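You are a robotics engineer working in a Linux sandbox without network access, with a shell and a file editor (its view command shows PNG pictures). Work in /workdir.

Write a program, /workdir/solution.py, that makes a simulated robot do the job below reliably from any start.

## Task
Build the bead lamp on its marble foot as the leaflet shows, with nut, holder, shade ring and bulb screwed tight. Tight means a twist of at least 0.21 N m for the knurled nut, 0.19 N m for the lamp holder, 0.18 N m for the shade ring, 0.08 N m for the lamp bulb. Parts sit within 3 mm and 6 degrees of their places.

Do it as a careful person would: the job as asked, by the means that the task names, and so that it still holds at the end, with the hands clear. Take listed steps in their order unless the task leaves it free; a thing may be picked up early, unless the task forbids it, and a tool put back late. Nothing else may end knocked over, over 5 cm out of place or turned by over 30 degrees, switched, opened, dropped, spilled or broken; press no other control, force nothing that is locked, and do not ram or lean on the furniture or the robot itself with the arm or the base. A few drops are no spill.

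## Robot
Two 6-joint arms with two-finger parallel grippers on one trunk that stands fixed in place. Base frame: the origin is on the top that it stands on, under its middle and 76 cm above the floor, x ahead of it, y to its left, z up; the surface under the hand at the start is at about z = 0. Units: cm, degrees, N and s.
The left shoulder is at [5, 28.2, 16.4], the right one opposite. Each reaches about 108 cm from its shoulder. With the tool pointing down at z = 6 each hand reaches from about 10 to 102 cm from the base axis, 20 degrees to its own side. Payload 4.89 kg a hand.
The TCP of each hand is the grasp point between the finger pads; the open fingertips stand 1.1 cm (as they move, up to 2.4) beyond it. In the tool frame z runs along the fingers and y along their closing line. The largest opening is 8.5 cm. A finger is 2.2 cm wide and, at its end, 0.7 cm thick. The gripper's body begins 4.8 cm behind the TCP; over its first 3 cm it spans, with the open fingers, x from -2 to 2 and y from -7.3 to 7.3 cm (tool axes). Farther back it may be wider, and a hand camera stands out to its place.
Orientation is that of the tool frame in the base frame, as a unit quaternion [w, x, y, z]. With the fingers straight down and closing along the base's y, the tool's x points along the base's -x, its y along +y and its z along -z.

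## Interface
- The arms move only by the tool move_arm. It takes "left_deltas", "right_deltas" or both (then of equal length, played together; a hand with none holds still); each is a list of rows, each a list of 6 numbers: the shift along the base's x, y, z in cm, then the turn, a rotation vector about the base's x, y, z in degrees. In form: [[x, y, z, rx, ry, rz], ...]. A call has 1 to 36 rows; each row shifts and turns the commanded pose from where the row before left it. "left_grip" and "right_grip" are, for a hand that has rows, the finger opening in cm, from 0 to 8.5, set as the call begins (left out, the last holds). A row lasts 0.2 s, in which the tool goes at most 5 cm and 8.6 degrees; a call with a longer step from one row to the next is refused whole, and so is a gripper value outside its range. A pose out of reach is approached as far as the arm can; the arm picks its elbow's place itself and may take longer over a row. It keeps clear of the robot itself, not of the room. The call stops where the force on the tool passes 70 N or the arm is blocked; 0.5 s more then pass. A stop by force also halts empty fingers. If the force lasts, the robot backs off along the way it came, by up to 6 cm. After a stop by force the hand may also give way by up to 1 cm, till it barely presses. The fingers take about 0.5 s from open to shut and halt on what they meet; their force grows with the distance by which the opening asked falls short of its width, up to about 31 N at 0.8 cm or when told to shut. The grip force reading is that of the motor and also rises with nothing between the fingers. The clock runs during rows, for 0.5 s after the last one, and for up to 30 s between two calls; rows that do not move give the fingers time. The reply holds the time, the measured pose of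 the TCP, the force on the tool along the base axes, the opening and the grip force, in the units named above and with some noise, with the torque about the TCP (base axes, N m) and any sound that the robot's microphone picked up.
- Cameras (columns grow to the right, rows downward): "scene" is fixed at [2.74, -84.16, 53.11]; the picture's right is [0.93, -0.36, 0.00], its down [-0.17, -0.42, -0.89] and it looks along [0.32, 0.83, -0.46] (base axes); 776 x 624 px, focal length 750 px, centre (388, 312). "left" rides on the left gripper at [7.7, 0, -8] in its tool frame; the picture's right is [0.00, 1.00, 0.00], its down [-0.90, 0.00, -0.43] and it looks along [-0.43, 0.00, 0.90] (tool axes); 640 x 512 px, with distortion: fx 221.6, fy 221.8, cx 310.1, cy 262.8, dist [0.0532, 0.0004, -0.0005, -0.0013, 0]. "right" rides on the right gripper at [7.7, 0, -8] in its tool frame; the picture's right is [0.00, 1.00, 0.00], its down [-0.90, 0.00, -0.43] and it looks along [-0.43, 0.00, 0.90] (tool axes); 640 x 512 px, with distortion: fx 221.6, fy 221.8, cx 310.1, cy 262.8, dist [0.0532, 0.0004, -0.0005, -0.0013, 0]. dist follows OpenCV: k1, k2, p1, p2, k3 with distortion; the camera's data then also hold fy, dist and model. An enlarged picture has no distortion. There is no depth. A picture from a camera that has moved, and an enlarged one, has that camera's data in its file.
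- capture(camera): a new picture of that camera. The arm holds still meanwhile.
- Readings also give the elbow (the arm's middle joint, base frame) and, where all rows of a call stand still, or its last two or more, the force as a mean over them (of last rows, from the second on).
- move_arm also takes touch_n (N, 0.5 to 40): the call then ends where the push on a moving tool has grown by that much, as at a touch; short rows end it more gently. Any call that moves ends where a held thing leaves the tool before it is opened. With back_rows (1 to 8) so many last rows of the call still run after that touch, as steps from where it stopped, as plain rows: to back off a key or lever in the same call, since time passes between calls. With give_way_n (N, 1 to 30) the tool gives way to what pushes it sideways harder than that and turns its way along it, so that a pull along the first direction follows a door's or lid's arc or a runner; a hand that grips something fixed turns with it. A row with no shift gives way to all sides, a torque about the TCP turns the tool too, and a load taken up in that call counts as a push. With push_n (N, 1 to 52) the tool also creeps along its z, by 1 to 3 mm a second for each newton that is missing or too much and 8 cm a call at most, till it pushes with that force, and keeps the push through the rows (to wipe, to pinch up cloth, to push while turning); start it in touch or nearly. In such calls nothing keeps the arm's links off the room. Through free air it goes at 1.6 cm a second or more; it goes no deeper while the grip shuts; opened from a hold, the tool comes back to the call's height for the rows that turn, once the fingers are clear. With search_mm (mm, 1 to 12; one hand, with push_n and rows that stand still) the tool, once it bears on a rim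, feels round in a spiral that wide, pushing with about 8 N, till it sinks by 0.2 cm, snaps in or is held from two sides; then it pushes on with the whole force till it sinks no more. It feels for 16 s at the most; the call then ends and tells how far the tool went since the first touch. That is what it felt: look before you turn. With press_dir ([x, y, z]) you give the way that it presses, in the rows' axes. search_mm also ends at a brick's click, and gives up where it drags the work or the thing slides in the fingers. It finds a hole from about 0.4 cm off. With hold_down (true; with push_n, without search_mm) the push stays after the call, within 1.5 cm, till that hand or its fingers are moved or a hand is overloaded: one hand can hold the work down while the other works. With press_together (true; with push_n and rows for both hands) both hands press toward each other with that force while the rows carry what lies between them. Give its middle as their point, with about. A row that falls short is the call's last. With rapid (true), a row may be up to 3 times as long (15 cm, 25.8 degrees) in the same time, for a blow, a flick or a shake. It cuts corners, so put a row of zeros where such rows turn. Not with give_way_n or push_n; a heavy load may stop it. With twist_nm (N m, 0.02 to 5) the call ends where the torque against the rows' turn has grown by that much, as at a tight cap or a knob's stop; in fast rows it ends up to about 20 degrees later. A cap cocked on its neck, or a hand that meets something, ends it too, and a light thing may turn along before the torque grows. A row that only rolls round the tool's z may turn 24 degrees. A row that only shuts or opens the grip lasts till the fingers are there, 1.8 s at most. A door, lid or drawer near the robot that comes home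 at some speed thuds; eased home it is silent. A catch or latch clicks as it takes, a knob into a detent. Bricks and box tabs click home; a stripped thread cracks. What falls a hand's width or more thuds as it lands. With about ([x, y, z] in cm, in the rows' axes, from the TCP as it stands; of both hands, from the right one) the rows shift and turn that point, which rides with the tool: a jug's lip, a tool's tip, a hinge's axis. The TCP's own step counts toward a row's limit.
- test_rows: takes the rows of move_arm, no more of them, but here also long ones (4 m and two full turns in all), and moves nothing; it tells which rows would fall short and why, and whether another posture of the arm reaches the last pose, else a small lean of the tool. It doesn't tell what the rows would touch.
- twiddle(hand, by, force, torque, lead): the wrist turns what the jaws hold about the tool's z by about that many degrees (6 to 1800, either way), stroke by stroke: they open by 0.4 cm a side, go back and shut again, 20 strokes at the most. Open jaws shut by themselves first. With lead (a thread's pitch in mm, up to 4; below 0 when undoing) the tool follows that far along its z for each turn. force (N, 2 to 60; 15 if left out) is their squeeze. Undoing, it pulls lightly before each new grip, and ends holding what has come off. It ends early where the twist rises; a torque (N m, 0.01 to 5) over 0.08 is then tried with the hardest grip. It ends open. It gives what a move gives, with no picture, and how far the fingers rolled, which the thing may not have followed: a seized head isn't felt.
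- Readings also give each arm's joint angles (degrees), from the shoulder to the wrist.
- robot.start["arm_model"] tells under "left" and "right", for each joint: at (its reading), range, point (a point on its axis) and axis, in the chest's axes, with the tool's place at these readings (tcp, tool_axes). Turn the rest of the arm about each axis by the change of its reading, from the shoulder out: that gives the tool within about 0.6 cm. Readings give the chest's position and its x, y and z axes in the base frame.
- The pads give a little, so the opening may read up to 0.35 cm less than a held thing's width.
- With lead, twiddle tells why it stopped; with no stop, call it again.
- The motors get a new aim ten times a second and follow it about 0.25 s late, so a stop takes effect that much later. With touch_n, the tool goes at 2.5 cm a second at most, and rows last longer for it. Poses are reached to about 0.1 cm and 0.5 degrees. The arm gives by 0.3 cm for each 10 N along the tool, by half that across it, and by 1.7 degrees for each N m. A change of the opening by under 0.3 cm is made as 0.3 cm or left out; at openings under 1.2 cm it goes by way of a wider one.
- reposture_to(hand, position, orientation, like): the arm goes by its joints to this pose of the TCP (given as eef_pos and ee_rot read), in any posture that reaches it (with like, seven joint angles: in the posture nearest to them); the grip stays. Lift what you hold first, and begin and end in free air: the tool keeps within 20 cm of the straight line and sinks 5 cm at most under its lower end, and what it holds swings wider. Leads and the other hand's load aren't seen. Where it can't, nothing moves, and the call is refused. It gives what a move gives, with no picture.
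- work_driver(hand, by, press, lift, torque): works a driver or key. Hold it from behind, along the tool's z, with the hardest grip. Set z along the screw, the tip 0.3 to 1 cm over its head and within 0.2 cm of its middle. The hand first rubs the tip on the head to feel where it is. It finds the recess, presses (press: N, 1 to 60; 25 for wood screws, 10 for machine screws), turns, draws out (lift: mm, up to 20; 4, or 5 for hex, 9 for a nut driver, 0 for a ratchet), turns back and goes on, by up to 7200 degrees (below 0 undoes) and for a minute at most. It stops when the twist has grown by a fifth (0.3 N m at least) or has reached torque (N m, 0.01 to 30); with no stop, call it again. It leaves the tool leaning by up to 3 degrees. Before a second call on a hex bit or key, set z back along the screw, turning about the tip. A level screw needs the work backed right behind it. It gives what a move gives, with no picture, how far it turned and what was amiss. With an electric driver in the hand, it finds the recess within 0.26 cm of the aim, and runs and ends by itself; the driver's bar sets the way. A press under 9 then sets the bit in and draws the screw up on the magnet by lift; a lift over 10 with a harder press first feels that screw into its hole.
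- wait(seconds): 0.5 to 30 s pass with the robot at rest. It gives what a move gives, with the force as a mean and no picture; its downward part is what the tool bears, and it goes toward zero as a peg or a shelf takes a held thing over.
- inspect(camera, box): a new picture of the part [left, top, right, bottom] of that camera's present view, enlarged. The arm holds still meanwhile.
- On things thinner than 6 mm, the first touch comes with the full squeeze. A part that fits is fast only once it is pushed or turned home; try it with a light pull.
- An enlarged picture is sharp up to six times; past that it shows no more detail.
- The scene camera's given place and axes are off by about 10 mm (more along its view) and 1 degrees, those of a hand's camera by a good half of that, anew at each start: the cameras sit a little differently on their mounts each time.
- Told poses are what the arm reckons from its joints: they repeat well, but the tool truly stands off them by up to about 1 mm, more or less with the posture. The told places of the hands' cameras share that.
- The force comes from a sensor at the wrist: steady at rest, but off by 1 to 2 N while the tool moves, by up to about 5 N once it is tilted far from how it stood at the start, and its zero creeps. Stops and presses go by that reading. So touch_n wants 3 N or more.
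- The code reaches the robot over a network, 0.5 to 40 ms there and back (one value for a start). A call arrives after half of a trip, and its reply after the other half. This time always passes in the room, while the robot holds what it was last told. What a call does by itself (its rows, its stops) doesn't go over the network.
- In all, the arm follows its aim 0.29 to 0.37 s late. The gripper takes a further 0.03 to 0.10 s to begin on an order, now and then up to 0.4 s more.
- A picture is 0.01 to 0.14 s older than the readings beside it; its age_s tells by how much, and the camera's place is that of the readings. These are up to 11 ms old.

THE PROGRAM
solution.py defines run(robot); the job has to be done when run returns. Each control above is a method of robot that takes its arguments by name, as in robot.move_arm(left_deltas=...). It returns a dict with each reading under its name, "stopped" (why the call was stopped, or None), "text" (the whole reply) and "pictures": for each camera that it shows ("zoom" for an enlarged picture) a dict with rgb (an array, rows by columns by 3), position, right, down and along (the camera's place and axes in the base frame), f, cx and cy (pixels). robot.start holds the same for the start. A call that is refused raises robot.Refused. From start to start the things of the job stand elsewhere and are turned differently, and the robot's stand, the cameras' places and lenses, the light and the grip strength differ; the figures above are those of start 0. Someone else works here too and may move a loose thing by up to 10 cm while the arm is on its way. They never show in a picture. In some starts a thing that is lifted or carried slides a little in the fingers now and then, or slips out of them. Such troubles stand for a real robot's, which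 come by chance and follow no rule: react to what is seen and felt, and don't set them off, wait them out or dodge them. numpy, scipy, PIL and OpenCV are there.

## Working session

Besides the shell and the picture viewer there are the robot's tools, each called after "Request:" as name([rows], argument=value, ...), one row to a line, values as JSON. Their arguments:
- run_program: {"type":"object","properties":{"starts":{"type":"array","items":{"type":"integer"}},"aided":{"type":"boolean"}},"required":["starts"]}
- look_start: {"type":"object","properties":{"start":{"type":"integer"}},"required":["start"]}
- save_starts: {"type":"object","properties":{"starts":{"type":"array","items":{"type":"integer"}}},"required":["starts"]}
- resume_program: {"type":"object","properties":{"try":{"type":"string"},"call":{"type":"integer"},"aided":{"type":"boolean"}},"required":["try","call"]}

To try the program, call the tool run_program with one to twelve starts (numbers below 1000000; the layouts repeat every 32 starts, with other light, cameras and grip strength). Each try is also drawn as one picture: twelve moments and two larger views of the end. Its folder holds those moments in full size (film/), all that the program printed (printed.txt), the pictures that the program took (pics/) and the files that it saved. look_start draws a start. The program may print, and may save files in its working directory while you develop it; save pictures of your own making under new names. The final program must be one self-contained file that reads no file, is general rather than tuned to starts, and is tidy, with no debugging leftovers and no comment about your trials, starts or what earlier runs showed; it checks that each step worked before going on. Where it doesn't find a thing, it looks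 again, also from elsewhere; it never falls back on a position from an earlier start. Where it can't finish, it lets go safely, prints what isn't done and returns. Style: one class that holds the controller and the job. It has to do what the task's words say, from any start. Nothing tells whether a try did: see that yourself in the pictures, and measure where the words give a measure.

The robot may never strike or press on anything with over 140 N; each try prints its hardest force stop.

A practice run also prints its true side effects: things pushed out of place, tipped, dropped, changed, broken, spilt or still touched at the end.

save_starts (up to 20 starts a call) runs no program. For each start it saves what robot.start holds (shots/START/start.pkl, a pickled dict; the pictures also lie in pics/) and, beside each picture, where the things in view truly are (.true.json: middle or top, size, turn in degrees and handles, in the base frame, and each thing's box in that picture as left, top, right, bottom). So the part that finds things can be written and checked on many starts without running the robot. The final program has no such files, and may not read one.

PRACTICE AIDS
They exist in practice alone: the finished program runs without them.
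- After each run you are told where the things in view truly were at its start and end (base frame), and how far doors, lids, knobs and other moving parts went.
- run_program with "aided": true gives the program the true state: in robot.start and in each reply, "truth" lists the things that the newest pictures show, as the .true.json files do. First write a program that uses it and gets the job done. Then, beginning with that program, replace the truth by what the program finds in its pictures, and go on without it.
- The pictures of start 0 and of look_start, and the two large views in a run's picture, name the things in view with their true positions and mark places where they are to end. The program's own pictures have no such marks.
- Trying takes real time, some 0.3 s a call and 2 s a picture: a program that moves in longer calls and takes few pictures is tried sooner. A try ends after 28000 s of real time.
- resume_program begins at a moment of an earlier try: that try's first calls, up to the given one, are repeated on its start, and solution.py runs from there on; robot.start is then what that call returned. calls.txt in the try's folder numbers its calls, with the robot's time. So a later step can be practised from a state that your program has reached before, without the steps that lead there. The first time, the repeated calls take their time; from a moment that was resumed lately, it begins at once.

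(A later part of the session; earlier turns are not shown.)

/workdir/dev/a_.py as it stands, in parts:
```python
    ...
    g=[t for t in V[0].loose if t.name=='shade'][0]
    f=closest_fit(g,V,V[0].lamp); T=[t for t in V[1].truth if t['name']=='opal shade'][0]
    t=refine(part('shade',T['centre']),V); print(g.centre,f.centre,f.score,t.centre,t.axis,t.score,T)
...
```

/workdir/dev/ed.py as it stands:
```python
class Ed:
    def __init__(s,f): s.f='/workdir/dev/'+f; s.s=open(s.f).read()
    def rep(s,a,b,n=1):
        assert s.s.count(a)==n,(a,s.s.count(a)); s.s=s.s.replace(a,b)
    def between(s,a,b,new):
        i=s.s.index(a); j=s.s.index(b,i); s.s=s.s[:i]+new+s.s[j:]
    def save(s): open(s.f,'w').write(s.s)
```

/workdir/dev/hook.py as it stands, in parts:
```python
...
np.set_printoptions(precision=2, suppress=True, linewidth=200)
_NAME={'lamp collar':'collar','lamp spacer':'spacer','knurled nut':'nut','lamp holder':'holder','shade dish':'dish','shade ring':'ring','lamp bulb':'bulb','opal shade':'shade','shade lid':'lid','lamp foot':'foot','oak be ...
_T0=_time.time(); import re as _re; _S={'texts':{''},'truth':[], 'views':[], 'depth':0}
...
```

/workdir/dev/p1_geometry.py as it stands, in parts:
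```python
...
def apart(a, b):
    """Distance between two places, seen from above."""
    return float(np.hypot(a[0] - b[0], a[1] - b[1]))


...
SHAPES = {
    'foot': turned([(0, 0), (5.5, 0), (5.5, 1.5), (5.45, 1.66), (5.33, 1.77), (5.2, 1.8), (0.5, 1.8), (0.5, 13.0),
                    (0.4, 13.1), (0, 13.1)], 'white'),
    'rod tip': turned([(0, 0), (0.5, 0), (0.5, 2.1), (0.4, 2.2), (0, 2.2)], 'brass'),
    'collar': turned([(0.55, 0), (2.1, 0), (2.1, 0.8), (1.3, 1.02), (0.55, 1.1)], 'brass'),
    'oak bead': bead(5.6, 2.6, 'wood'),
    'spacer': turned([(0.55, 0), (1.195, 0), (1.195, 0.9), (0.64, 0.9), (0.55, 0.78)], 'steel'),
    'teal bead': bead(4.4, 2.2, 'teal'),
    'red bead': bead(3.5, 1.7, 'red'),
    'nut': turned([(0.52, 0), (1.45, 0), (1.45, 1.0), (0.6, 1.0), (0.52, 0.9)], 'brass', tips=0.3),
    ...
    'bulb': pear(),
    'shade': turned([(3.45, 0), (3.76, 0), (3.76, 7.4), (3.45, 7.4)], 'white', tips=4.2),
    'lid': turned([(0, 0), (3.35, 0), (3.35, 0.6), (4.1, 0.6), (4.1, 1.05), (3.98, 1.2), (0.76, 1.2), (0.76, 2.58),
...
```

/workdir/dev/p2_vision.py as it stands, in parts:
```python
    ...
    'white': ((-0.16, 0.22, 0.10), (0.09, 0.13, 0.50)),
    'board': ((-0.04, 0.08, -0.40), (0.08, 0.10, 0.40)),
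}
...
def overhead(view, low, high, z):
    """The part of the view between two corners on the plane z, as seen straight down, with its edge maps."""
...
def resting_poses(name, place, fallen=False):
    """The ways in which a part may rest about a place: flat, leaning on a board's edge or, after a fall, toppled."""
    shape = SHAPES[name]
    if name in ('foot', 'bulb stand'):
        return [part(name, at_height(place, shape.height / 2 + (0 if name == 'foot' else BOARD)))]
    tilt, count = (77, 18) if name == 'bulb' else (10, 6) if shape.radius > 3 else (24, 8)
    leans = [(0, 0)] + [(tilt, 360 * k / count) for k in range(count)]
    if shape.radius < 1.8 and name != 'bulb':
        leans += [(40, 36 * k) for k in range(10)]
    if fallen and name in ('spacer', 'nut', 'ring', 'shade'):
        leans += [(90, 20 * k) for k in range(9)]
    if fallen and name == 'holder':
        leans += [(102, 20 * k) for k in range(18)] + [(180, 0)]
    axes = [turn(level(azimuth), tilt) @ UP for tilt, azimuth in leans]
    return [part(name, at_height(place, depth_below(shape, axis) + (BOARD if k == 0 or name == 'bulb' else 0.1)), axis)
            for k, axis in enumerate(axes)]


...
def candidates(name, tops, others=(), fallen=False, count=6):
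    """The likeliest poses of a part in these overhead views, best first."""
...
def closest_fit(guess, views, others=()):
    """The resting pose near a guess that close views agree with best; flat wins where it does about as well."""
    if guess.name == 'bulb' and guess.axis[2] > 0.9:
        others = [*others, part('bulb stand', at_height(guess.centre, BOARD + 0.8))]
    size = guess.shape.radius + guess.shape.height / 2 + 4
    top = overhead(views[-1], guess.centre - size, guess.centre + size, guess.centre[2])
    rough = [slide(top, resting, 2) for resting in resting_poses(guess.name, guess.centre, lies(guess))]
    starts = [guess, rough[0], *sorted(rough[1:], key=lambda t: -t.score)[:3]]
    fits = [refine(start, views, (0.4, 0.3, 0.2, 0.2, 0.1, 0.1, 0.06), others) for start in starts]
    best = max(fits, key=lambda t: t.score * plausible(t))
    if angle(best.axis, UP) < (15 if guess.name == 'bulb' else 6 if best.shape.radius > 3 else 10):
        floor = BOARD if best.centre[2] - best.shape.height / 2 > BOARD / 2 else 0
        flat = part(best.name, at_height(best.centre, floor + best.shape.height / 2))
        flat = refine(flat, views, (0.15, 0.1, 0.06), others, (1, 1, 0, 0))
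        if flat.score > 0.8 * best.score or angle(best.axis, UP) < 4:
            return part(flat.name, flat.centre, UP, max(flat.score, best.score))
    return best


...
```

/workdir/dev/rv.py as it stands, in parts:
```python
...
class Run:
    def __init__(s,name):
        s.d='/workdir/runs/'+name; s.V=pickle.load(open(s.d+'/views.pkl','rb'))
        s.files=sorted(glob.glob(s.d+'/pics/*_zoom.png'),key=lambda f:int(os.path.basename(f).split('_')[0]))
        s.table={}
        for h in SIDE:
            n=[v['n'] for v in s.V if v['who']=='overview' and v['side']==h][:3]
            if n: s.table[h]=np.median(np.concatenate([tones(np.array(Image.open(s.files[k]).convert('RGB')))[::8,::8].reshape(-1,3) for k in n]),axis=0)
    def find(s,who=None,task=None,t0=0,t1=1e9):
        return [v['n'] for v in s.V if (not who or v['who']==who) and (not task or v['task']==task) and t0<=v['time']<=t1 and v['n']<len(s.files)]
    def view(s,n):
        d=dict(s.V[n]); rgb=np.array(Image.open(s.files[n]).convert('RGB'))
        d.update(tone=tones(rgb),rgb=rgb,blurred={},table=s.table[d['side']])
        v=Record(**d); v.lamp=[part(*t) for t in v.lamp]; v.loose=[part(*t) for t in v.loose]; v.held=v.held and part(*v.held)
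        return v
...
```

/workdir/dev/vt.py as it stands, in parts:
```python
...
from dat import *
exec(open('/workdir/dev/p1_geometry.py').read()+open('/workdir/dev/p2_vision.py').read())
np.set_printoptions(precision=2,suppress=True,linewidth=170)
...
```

View /tmp/m.png

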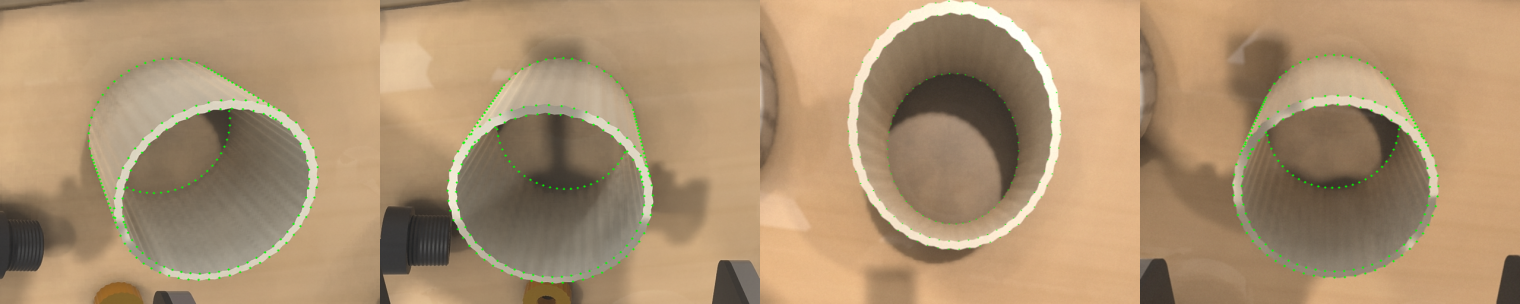

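```bash
cd /workdir/dev; cat > e_.py <<'E'
from ed import Ed
e=Ed('p2_vision.py')
e.rep("    leans = [(0, 0)] + [","    leans = [(0, 0)] * 2 + [")
e.rep("[guess, rough[0], *sorted(rough[1:]","[guess, *rough[:2], *sorted(rough[2:]")
e.rep("    'board': (","    'opal': ((-0.12, 0.16, -0.05), (0.09, 0.13, 0.50)),\n    'board': (")
e.save()
e=Ed('p1_geometry.py')
e.rep("(3.45, 7.4)], 'white'","(3.45, 7.4)], 'opal'")
e.save()
E
python e_.py; cat > reg.py <<'E'
from rv import *
import sys
NAME={'lamp collar':'collar','lamp spacer':'spacer','knurled nut':'nut','lamp holder':'holder','shade dish':'dish','shade ring':'ring','lamp bulb':'bulb','opal shade':'shade','shade lid':'lid','oak bead':'oak bead','teal bead':'teal bead','red bead':'red bead'}
for d in sorted(sum([glob.glob(f'../runs/{p}*') for p in sys.argv[1:]],[])):
    R=Run(os.path.basename(d)); N=[n for n in R.find('overview') if R.V[n]['side']=='right'][3:6]
    V=[R.view(n) for n in N]; tops=[overhead(v,(4,v.eye[1]-30),(56,v.eye[1]+30),1.5) for v in V]
    T=[t for v in V for t in v.truth if t['name'] in NAME]; out=[]
    for name in NAME.values():
        c=candidates(name,tops,V[0].lamp); good=lambda x:any(NAME[t['name']]==name and apart(t['centre'],x.centre)<1 for t in T)
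        other=lambda x:any(apart(t['centre'],x.centre)<max(x.shape.radius,SHAPES[NAME[t['name']]].radius) for t in T)
        g=[x.score for x in c if good(x)]; b=[x.score for x in c if not other(x)]
        out.append(f"{name[:4]} {min(g,default=0)*100:.0f}/{max(b,default=0)*100:.0f}")
    print(d[-2:],*out)
E
python reg.py 024
```

```text
35 coll 50/0 spac 50/57 nut 68/35 hold 67/13 dish 62/16 ring 80/24 bulb 58/19 shad 69/38 lid 57/20 oak  49/11 teal 51/10 red  57/11
40 coll 60/18 spac 72/56 nut 64/38 hold 61/15 dish 57/19 ring 81/26 bulb 64/0 shad 69/39 lid 64/0 oak  59/23 teal 54/13 red  67/15
44 coll 60/0 spac 62/58 nut 78/39 hold 64/18 dish 66/14 ring 82/33 bulb 57/0 shad 77/40 lid 62/15 oak  54/21 teal 58/15 red  63/11
46 coll 53/15 spac 59/39 nut 56/29 hold 53/17 dish 63/15 ring 72/42 bulb 52/30 shad 69/20 lid 54/14 oak  51/11 teal 48/11 red  48/15
51 coll 56/16 spac 73/39 nut 69/21 hold 0/18 dish 56/18 ring 77/21 bulb 72/38 shad 66/43 lid 54/0 oak  50/24 teal 45/12 red  0/14
57 coll 56/16 spac 76/58 nut 51/34 hold 64/20 dish 58/14 ring 75/31 bulb 68/46 shad 73/25 lid 62/10 oak  55/29 teal 55/11 red  66/14
60 coll 59/20 spac 67/59 nut 64/36 hold 56/15 dish 53/17 ring 80/29 bulb 68/41 shad 67/37 lid 63/0 oak  51/23 teal 55/12 red  69/13
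62 coll 57/0 spac 60/38 nut 75/21 hold 59/0 dish 56/19 ring 75/0 bulb 70/0 shad 52/39 lid 48/0 oak  43/21 teal 53/10 red  53/13
```

```bash
cd /workdir; ls; ls dev; cat dev/mk.sh; wc -l dev/p*.py
```

```text
dev
l.sh
m.sh
p.sh
pics
runs
shots
solution.py
start0
tab.py
a_.py
bulbonly.py
bulbtest.py
cal_test.py
dat.py
e1.py
e2.py
e3.py
e4.py
e5.py
e6.py
e7.py
e8.py
e9.py
e_.py
ed.py
hook.py
lib0.py
mk.sh
nutlib.py
p1_geometry.py
p2_vision.py
p3_job.py
p3_job_021.py
p3_job_024.py
probe.py
reg.py
rv.py
shadetest.py
short.py
stats.py
t1.py
t2.py
t3.py
toppletest.py
vt.py
cd /workdir/dev
if [ "$1" = final ]; then cat p1_geometry.py p2_vision.py p3_job.py > ../solution.py; else cat p1_geometry.py p2_vision.py p3_job.py hook.py $1 > ../solution.py; fi
python -m pyflakes ../solution.py 2>/dev/null; python -c "import ast;ast.parse(open('/workdir/solution.py').read())"
   150 dev/p1_geometry.py
   345 dev/p2_vision.py
   938 dev/p3_job.py
   791 dev/p3_job_021.py
   890 dev/p3_job_024.py
    13 dev/probe.py
  3127 total
```

```bash
cd /workdir; cat dev/p3_job.py | sed -n 1,520p
```

```text
# ---------------------------------------------------------------- the hand

def pose(place, axes):
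    return Record(place=np.array(place, float), axes=axes)


def shifted(start, offset):
    return pose(start.place + offset, start.axes)


def carried(hand, held):
    """A part that is given in the tool's frame, in the base frame."""
    return part(held.name, hand.place + hand.axes @ held.centre, hand.axes @ held.axis, held.score)


def in_tool(hand, thing):
    """A part that is given in the base frame, in the tool's frame."""
    return part(thing.name, (thing.centre - hand.place) @ hand.axes, thing.axis @ hand.axes, thing.score)


def spin_between(start, end):
    return np.degrees(Rotation.from_matrix(end.axes @ start.axes.T).as_rotvec())


def blend(start, end, share):
    spin = Rotation.from_rotvec(np.radians(spin_between(start, end)) * share).as_matrix()
    return pose(start.place + share * (end.place - start.place), spin @ start.axes)


def rows_between(start, end, step, swivel=8.0):
    shift, spin = end.place - start.place, spin_between(start, end)
    count = int(max(np.linalg.norm(shift) / step, np.linalg.norm(spin) / swivel)) + 1
    return [(np.r_[shift, spin] / count).tolist()] * count


def hand_points(opening):
    """Points on the fingers, links, wrist and camera of a hand, in the tool's frame."""
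    half, tip = opening / 2, fingertip(opening)
    points = [(x, side * (half + out), tip - back) for x in (-1.1, 0, 1.1) for side in (1, -1)
              for back in (0, 1, 2, 3.5) for out in (0, 0.75 + 0.35 * back)]
    knuckle = 5.2 + opening / 4
    points += [(x, y * span, z) for x in (-2, 2) for y in (-1, -0.6, 0.6, 1)
               for z, span in ((-3, half + 2.8), (-5, knuckle), (-8, knuckle))]
    points += [radius * level(azimuth) + z * UP for azimuth in range(0, 360, 24)
               for z, radius in ((-7, 3.9), (-10, 4.3), (-13, 4.5), (-16, 4.5), (-19, 4.8), (-23, 6.5))]
    points += [(8.3, 0, -9.3) + 3.2 * unit((x, y, z)) for x in (-1, 0, 1) for y in (-1, 0, 1) for z in (-1, 0, 1)]
    return np.array(points, float)


def righting_slant(axis):
    """For a part's axis in the tool's frame: the slant of the hand that sets it down upright, and the tilt left."""
    tilt = np.degrees(np.arctan2(axis[0], -axis[2]))
    slant = np.clip(tilt, -30, 50) if abs(tilt) > 35 else 0
    return slant, abs(tilt - slant)


def columns(thing):
    """Upright cylinders (x, y, radius, top) that together enclose the thing."""
    if thing.name == 'foot':
        return [(*thing.centre[:2], 5.5, MARBLE), (*thing.centre[:2], 1.2, thing.shape.height)]
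    if thing.name == 'bulb':
        return [(*ball[:2], radius, ball[2] + radius) for along, radius in ((1.2, 1.6), (-0.5, 1.1), (-2, 0.9))
                for ball in [thing.centre + along * thing.axis]]
    radius = thing.shape.radius + 0.4 * thing.shape.height * np.hypot(*thing.axis[:2])
    return [(*thing.centre[:2], radius, thing.centre[2] + depth_below(thing.shape, -thing.axis))]


# ---------------------------------------------------------------- the job

def step(name, guide, mouth, seat, thread=None, twist=0.0):
    """One step of the leaflet. The part goes onto the guide; the heights are those of the part's underside:
    where it meets the guide, where it ends and where its thread takes. twist is what counts as tight."""
    return Record(name=name, guide=guide, mouth=mouth, seat=seat, thread=thread, twist=twist)


LEAFLET = [
    step('collar', 'rod tip', 13.1, 1.8),
    step('oak bead', 'rod tip', 13.1, 2.9),
    step('spacer', 'rod tip', 13.1, 5.5),
    step('teal bead', 'rod tip', 13.1, 6.4),
    step('spacer', 'rod tip', 13.1, 8.6),
    step('red bead', 'rod tip', 13.1, 9.5),
    step('nut', 'rod tip', 13.1, 11.2, thread=12.1, twist=0.21),
    step('holder', 'rod tip', 13.1, 12.5, thread=12.9, twist=0.19),
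    step('dish', 'holder', 15.7, 13.7),
    step('ring', 'holder', 15.7, 13.9, thread=14.45, twist=0.18),
    step('bulb', 'holder', 15.7, 13.8, thread=14.62, twist=0.08),
    step('shade', 'dish', 14.9, 13.9),
    step('lid', 'shade', 21.3, 20.55),
]
OTHER = {'right': 'left', 'left': 'right'}
SIDE = {'right': -1, 'left': 1}
READY_JOINTS = [0, 0, 0, 90, 90, 90, 0]
PARKED_JOINTS = [60, -27, 0, 62, 35, 90, 60]
SURVEYS = [[(37, -24), (37, 0), (37, 22)],
           [(42, -32), (32, -14), (42, -2), (32, 12), (42, 26)],
           [(33, -30), (28, -16), (44, -16), (26, 0), (44, 12), (28, 18), (35, 30)]]
STILL = [[0.0] * 6]
SEEN = 0.4
HANDOVER = pose((38, -16, 29), downward(-50))


class LampBuilder:
    """Finds the parts with the hand cameras and puts them on the foot in the leaflet's order."""

    def __init__(self, robot):
        self.robot = robot
        self.reading = robot.start
        self.aim = {hand: self.measured(hand) for hand in SIDE}
        self.mount_error = {}
        self.hand = 'left'
        self.parked = set()
        self.table_tone = {}
        self.overheads = []
        self.loose = []
        self.mistaken = []
        self.failed_grasps = []
        self.lamp = []
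        self.held = None
        self.held_width = 0.0
        self.offered = False
        self.steadying = None
        self.to_do = list(LEAFLET)

    # ------------------------------------------------------------ the whole job

    def run(self):
        try:
            self.persist(self.prepare)
            while self.to_do:
                task = self.to_do[0]
                self.persist(self.put_on, task)
                if task.twist:
                    self.persist(self.screw_tight, task)
                self.to_do.pop(0)
                print(f'{task.name}: done')
        except (RuntimeError, self.robot.Refused) as trouble:
            print(f'Stopped: {trouble}. Not done: {", ".join(task.name for task in self.to_do)}.')
        self.withdraw()

    def persist(self, action, *arguments):
        """Does an action; after a setback it takes stock and tries again."""
        for remaining in range(6, -1, -1):
            try:
                return action(*arguments)
            except (RuntimeError, self.robot.Refused) as trouble:
                if not remaining:
                    raise
                print(f'Setback: {trouble}')
                self.take_stock()

    def take_stock(self):
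        """Finds out what is still held, and lifts the hands out of harm's way."""
        self.act('wait', seconds=1.0)
        self.aim = {hand: self.measured(hand) for hand in SIDE}
        if not (self.held and self.gripping()):
            self.release()
        place = self.aim[self.hand].place
        if self.hand not in self.parked and place[2] < self.safe_height():
            at_lamp = self.lamp and apart(place, self.lamp[0].centre) < 6
            above = pose(at_height(place, self.safe_height() if at_lamp else place[2] + 6), self.aim[self.hand].axes)
            if self.move(above, step=0.3, touch_n=6) and at_lamp and self.measured().place[2] < place[2] + 1:
                self.release()
                self.move(above, step=1.0, touch_n=12)
        self.free_foot()

    def withdraw(self):
        """Puts down what is still held, and takes both hands clear."""
        for action in (self.take_stock, lambda: self.held and self.set_down(), lambda: self.park(self.hand)):
            try:
                action()
            except (RuntimeError, self.robot.Refused) as trouble:
                print(f'While withdrawing: {trouble}')

    def prepare(self):
        """Calibrates both hand cameras, and finds the foot and the parts."""
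        if not self.parked:
            for hand in SIDE:
                self.go(pose(at_height(self.aim[hand].place, 36), downward(0)), self.ready(hand), hand=hand)
            self.park(OTHER[self.hand])
        if not self.lamp:
            self.find_lamp()
        self.work_with('left')
        self.work_with('right')
        self.find_lamp()
        self.survey()

    # ------------------------------------------------------------ moving

    def act(self, control, **arguments):
        self.reading = getattr(self.robot, control)(**arguments)
        return self.reading['stopped']

    def measured(self, hand=None):
        hand = hand or self.hand
        w, x, y, z = self.reading[f'{hand}_ee_rot']
        return Record(place=np.array(self.reading[f'{hand}_eef_pos'], float),
                      axes=Rotation.from_quat([x, y, z, w]).as_matrix(), opening=self.reading[f'{hand}_opening'])

    def move(self, *poses, hand=None, step=4.0, grip=None, rest=1, **options):
        """Takes a hand through the poses; gives the reason if it doesn't arrive."""
        hand = hand or self.hand
        rows, goal = [], self.aim[hand]
        for following in poses:
            rows += rows_between(goal, following, step) + STILL * rest
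            goal = following
        if grip is not None:
            options[f'{hand}_grip'] = float(np.clip(grip, 0, 8.5))
        stopped = None
        while rows and not stopped:
            stopped = self.act('move_arm', **{f'{hand}_deltas': rows[:36]}, **options)
            rows = rows[36:]
        now = self.measured(hand)
        if not stopped and (np.linalg.norm(now.place - goal.place) > 0.7
                            or np.linalg.norm(spin_between(now, goal)) > 3):
            stopped = 'the hand fell short'
        self.aim[hand] = now if stopped else blend(goal, now, 0.4)
        return stopped

    def go(self, *poses, **options):
        stopped = self.move(*poses, **options)
        if stopped:
            raise RuntimeError(stopped)

    def settle(self, goal):
        """Goes to a nearby pose and takes out what error is left."""
        for _ in range(3):
            self.go(goal, step=2.0)
            if apart(self.measured().place, goal.place) < 0.06:
                break

    def set_fingers(self, opening, hand=None):
        hand = hand or self.hand
        self.move(self.aim[hand], hand=hand, grip=opening, rest=4)

    def gripping(self):
        return (self.reading[f'{self.hand}_finger_force'] > 8
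                and -0.45 < self.measured().opening - self.held_width < 0.3 and self.measured().opening > 0.15)

    def reposture(self, hand, goal, joints):
        x, y, z, w = Rotation.from_matrix(goal.axes).as_quat().tolist()
        stopped = self.act('reposture_to', hand=hand, position=goal.place.tolist(), orientation=[w, x, y, z],
                           like=joints)
        self.aim[hand] = self.measured(hand)
        if stopped:
            raise RuntimeError(stopped)

    def ready(self, hand):
        return pose((38, 28 * SIDE[hand], 34), downward(0))

    def park(self, hand):
        """Folds an arm up and back, which leaves the whole table to the other one."""
        if hand in self.parked:
            return
        if hand == self.hand:
            self.travel(self.ready(hand))
        model = self.robot.start['arm_model'][hand]
        goal = pose(model['tcp'], np.array(model['tool_axes']).T)
        for now, point, axis, wanted in list(zip(model['at'], model['point'], model['axis'], PARKED_JOINTS))[::-1]:
            joint = turn(axis, wanted - now)
            goal = pose(point + joint @ (goal.place - point), joint @ goal.axes)
        self.reposture(hand, shifted(goal, self.reading['chest position']), PARKED_JOINTS)
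        self.parked.add(hand)

    def unpark(self, hand):
        if hand in self.parked:
            self.parked.remove(hand)
            self.reposture(hand, self.ready(hand), READY_JOINTS)

    def work_with(self, hand):
        if hand != self.hand:
            self.park(self.hand)
            self.hand = hand
        self.unpark(hand)
        if hand not in self.mount_error:
            self.calibrate()

    def clearance(self, poses, opening, ignore=None):
        """For each pose, the room between the hand with its load and the things known to stand about."""
        points = hand_points(opening)
        if self.held:
            points = np.r_[points, surface(self.held, self.held.shape.radius / 2.5)]
        solids = [column for thing in self.loose + self.lamp if thing is not ignore for column in columns(thing)]
        x, y, radius, top = np.array(solids + [(0, 0, 1e3, -1)]).T[:, :, None]
        placed = [(at.place + points @ at.axes.T).T for at in poses]
        return np.array([np.maximum(np.hypot(px - x, py - y) - radius, pz - top).min() for px, py, pz in placed])

    def safe_height(self):
        """The height of the TCP at which the hand and its load pass over everything."""
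        hanging = self.held.centre[2] + self.held.shape.height / 2 if self.held else 0
        tops = [top for thing in self.lamp for *_, top in columns(thing)]
        return max(tops, default=SHAPES['foot'].height) + max(hanging, 2.4) + 2.5

    def reachable(self, poses):
        start, rows = self.aim[self.hand], []
        for following in poses:
            rows += rows_between(start, following, 30, 60)
            start = following
        return 'every row is in reach' in self.robot.test_rows(**{f'{self.hand}_deltas': rows})['text']

    def halfway(self, start, end):
        """The pose halfway, turned the way round that keeps the wrist off its stop."""
        middle = 30 * -SIDE[self.hand]
        yaws = [(np.degrees(np.arctan2(-at.axes[0, 1], at.axes[1, 1])) - middle + 180) % 360 for at in (start, end)]
        turned_half = turn(UP, (yaws[1] - yaws[0]) / 2)
        return blend(pose(start.place, turned_half @ start.axes), pose(end.place, turned_half.T @ end.axes), 0.5)

    def route(self, goal, *beyond, ignore=None):
        """Poses that lead to the goal clear of everything, and from which those beyond are in reach; or None."""
        start, opening = self.aim[self.hand], self.measured().opening
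        ends = self.clearance([start, goal], opening, ignore)
        lowest = max(start.place[2], goal.place[2])
        heights = [0] + [z for z in (lowest, lowest + 3, self.safe_height(), self.safe_height() + 4) if z >= lowest]
        inward = goal.place + 9 * unit(at_height((33, 0) - goal.place[:2], 0))
        outward = start.place + 9 * unit(at_height((33, 0) - start.place[:2], 0))
        for leave, arrive in product((start.place, outward), (goal.place, inward)):
            for z in heights:
                first = pose(at_height(leave, max(z, start.place[2])), start.axes)
                last = pose(at_height(arrive, max(z, goal.place[2])), goal.axes)
                way = [start, first, self.halfway(first, last), last, goal]
                legs = [(a, b, len(rows_between(a, b, 1.5, 10))) for a, b in zip(way, way[1:])]
                passed = [blend(a, b, (k + 1) / n) for a, b, n in legs for k in range(n)]
                strayed = np.array([[apart(at.place, end.place) + np.linalg.norm(spin_between(at, end)) / 10
                                     for end in (start, goal)] for at in passed])
                room = np.minimum((ends - 0.1 + 0.15 * strayed).min(axis=1), 1.8)
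                if (self.clearance(passed, opening, ignore) >= room).all() and self.reachable(way[1:] + list(beyond)):
                    return [b for a, b in zip(way, way[1:]) if b is goal or len(rows_between(a, b, 0.05, 0.5)) > 1]
        return None

    def travel(self, goal, **options):
        way = self.route(goal)
        if not way:
            raise RuntimeError('there is no clear way for the hand')
        self.go(*way, step=3.0 if self.held else 4.5, **options)

    # ------------------------------------------------------------ looking

    def view_of(self, picture):
        view = Record(tone=tones(picture['rgb']), blurred={}, eye=np.array(picture['position'], float),
                      axes=np.array([picture['right'], picture['down'], picture['along']], float), f=picture['f'],
                      middle=np.array([picture['cx'], picture['cy']]) - 0.5, hand=self.measured(),
                      table=self.table_tone.get(self.hand))
        return remounted(view, self.mount_error.get(self.hand, np.zeros(6)))

    def zoom(self, box):
        return self.view_of(self.robot.inspect(camera=self.hand, box=[float(v) for v in box])['pictures']['zoom'])

    def look(self, centre, size):
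        """An enlarged picture of what lies within size of a point."""
        wide, now = self.view_of(self.robot.start['pictures'][self.hand]), self.measured()
        w, x, y, z = self.robot.start[f'{self.hand}_ee_rot']
        as_at_start = (self.robot.start[f'{self.hand}_eef_pos']
                       + Rotation.from_quat([x, y, z, w]).apply((centre - now.place) @ now.axes))
        distance = max((as_at_start - wide.eye) @ wide.axes[2], 1)
        half = min(size / distance * wide.f, 190) * np.array([1.25, 1])
        middle = np.clip(project(wide, as_at_start), half, wide.tone.shape[1::-1] - half)
        return self.zoom([*(middle - half), *(middle + half)])

    def calibrate(self):
        """Finds how the working hand's camera sits on its mount, from six views of the marble."""
        foot = at_height(self.lamp[0].centre, self.safe_height() + 2)
        side = SIDE[self.hand]
        for lift in (0, 2):
            views = []
            for offset, axes in (((0, 0, 0), downward(90 * side)), ((0, 0, 0), downward(0)),
                                 ((0, 0, 0), downward(-120 * side)), ((6, 8 * side, 0), downward(0)),
                                 ((-3, 0, 0), turn(Y, -20) @ downward(0)),
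                                 ((0, -8 * side, 2), turn(X, 20 * side) @ downward(0))):
                way = self.route(pose(foot + offset + lift * UP, axes))
                if way:
                    self.go(*way, grip=8.5)
                    views.append(self.look(at_height(foot, 3), 8))
            error, misfit = mounting_error(views, foot)
            if misfit < 0.04:
                self.mount_error[self.hand] = self.mount_error.get(self.hand, 0) + error
                return
        raise RuntimeError('the camera could not be calibrated on the marble')

    def overview(self, places):
        """Looks down on the table from these places."""
        views = []
        for x, y in sorted(places, key=lambda place: place[1], reverse=self.aim[self.hand].place[1] > 0):
            way = self.route(pose((x, y, 34), downward(0)))
            if way:
                self.go(*way, step=4.5)
                views.append(self.zoom([150, 30, 470, 286]))
        if not views:
            raise RuntimeError('the hand cannot get over the table')
        tone = np.median(np.concatenate([view.tone[::8, ::8].reshape(-1, 3) for view in views]), axis=0)
        for view in views:
            view.table = self.table_tone.setdefault(self.hand, tone)
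        self.overheads = [overhead(view, (4, view.eye[1] - 30), (56, view.eye[1] + 30), 1.5) for view in views]
        return views

    def find_lamp(self):
        """Finds the bare foot or, later on, the topmost part on it."""
        for places in SURVEYS:
            views = self.overview(places)
            if len(self.lamp) > 1:
                found = [self.spot(self.lamp[-1], view, (), 11) for view in views]
            else:
                found = candidates('foot', self.overheads)
            best = max(found, key=lambda t: t.score, default=None)
            if best and best.score > (0.6 if best.name == 'foot' else 1) * SEEN:
                self.lamp = self.lamp or [part('foot', at_height(best.centre, best.shape.height / 2))]
                self.centre_lamp(best.centre)
                return
        raise RuntimeError('the lamp is not to be seen')

    def centre_lamp(self, place):
        for thing in self.lamp:
            thing.centre[:2] = place[:2]

    def survey(self, wanted=None):
        """Brings the list of loose parts up to date; looks from more places while a needed one is in doubt."""
        names = [task.name for task in LEAFLET[len(self.lamp) - 1:]]
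        pool = [part(thing.name, thing.centre, thing.axis, min(thing.score, SEEN)) for thing in self.loose]
        for places in SURVEYS:
            views = self.overview(places)
            for thing in self.loose:
                again = refine(thing, views, (0.3, 0.2, 0.15), self.lamp, (1, 1, 0.3, 0.5))
                pool.append(part(thing.name, thing.centre, thing.axis, again.score))
            missing = self.assign(pool, names)
            pool += [thing for name in missing for thing in candidates(name, self.overheads, self.lamp, name == wanted)]
            missing = self.assign(pool, names)
            if not missing or wanted and wanted not in missing:
                break
        if any(thing.name == 'bulb' and lies(thing) for thing in self.loose):
            self.assign(pool + candidates('bulb stand', self.overheads, self.lamp), names + ['bulb stand'])
        if wanted and not any(thing.name == wanted for thing in self.loose):
            raise RuntimeError(f'the {wanted} is not to be seen')

    def assign(self, pool, names):
        """Takes the likeliest finds for the loose parts, one to a place; gives the names that stay in doubt."""
        def merit(thing):
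            far_out = max(apart(thing.centre, self.lamp[0].centre) - 36, 0)
            refuted = sum(other.name == thing.name and apart(thing.centre, other.centre) < 1 for other in self.mistaken)
            return thing.score - min(0.02 * far_out, 0.15) - 0.08 * refuted

        self.loose, open_names = [], list(names)
        for thing in sorted(pool, key=lambda thing: 0.1 * (lies(thing) and thing.name != 'bulb') - merit(thing)):
            taken = any(apart(thing.centre, other.centre) < max(thing.shape.radius, other.shape.radius)
                        for other in self.loose + self.lamp[:1])
            if thing.name in open_names and merit(thing) > 0.75 * SEEN and not taken:
                open_names.remove(thing.name)
                self.loose.append(thing)
        return {*open_names, *(thing.name for thing in self.loose if thing.score <= SEEN)}

    def spot(self, guess, view, others, reach=2.0):
        """Where a part that is upright and at a known height stands in a view."""
        def best_of(starts):
            return max((refine(start, [view], (0.25, 0.15, 0.1, 0.06, 0.06), others, (1, 1, 0, 0)) for start in starts),
                       key=lambda t: t.score)

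        size = guess.shape.radius + guess.shape.height / 2 + reach + 2
        top = overhead(view, guess.centre - size, guess.centre + size, guess.centre[2])
        near = best_of([guess, slide(top, guess, reach, others)])
        return best_of([near] + [part(near.name, near.centre + 0.25 * level(90 * k)) for k in range(4)])

    # ------------------------------------------------------------ picking up and putting down

    def holds(self, thing):
        """Where the fingertips may go on a part. The dish is taken by its rim, a lying bulb by its base."""
        def hold(tips, width, yaw, slant, drawback):
            return Record(tips=tips, width=width, axes=downward(yaw) @ turn(Y, slant), drawback=drawback)

        shape, lean = thing.shape, np.hypot(*thing.axis[:2])
        underside = thing.centre - thing.axis * shape.height / 2
        floor = thing.centre[2] - depth_below(shape, thing.axis)
        yaws = np.arange(-120, 181, 15) * -SIDE[self.hand]
        slants = (0, 22, -22) if apart(thing.centre, self.lamp[0].centre) < 12 else (0,)
        if not lies(thing):
            z = underside[2] + thing.axis[2] * shape.tips + 0.5 * lean
            tips = at_height(underside + thing.axis * (shape.tips + shape.height) / 2,
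                             max(z, BOARD + 0.12) if lean else z)
            return [hold(tips + rim * level(yaw + 90), shape.grip, yaw, slant, abs(yaw) / 300 + abs(slant) / 10)
                    for yaw, slant, rim in product(yaws, slants, (4.0, -4.0) if thing.name == 'dish' else (0.0,))]
        heading = np.degrees(np.arctan2(thing.axis[1], thing.axis[0]))
        if thing.name == 'bulb':
            return [hold(at_height(underside + along * thing.axis, floor + 0.25), width, heading + about, slant,
                         drawback + abs(slant) / 10) for slant in slants
                    for along, width, about, drawback in ((0.5, 1.35, 0, 0), (0.5, 1.35, 180, 9),
                                                          (4.0, shape.grip, 0, 14), (4.0, shape.grip, 180, 14))]
        waist = thing.centre + {'holder': -0.9, 'shade': 1.5}.get(thing.name, 0) * thing.axis
        holds = [hold(waist, 2 * shape.radius, yaw, slant, abs(slant) / 30) for slant in (50, 35, 0, -15, -30)
                 for yaw in ((heading, heading + 180) if lean > 0.5 else yaws)]
        for each in holds:
            tips = waist + 0.5 * each.axes[:, 2] - 1.1 * abs(each.axes[2, 0]) * UP
            each.tips = at_height(tips, max(tips[2], floor + 0.25))
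            each.drawback += righting_slant(thing.axis @ each.axes)[1] / 10
        return holds

    def awkwardness(self, at, room):
        """A cost for a pose that leaves the hand little room, or takes it out among the things behind the work."""
        outermost = max(at.place[0] + at.axes[0] @ point for point in ((9, 0, -9), (0, 0, -20)))
        return 3 * max(1.2 - room, 0) + 0.3 * max(outermost - 42, 0)

    def grasps(self, thing, view=None):
        """Ways to take a part from above, the best first. A close view shows where a board is in the fingers' way."""
        options = []
        for hold, spare in product(self.holds(thing), (1.6, 0.9)):
            axes, opening = hold.axes, min(hold.width + spare, 8.5)
            tips = hold.tips + 1.1 * abs(axes[2, 0]) * UP
            below_board = view and hold.tips[2] < BOARD + 0.1
            for sidestep in (0, 0.6, -0.6) if below_board and not lies(thing) else (0,):
                grasp = pose(tips + axes @ (sidestep, 0, -fingertip(hold.width)), axes)
                room = self.clearance([grasp], opening, thing)[0]
                cost = (hold.drawback + self.awkwardness(grasp, room) + (1.6 - spare) + abs(sidestep)
                        + 12 * abs(axes[:, 1] @ thing.axis) + 0.02 * apart(grasp.place, (33, 0)))
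                for failed in self.failed_grasps:
                    askew = np.linalg.norm(np.cross(axes[:, 1], failed.axes[:, 1]))
                    cost += max(1.5 - apart(grasp.place, failed.place) - 2 * askew, 0)
                if below_board:
                    fingers = hand_points(opening + 0.6)[:48] * [1.3, 1, 0] @ axes.T * [1, 1, 0]
                    brightness = (sample(view, at_height(grasp.place, BOARD) + fingers[None], 3)[0] - view.table)[:, 1]
                    cost -= 5 * float(np.sort(brightness)[:8].mean())
                if room > -0.2:
                    options.append(Record(**vars(grasp), width=hold.width, opening=opening, cost=cost))
        return sorted(options, key=lambda option: option.cost)
```

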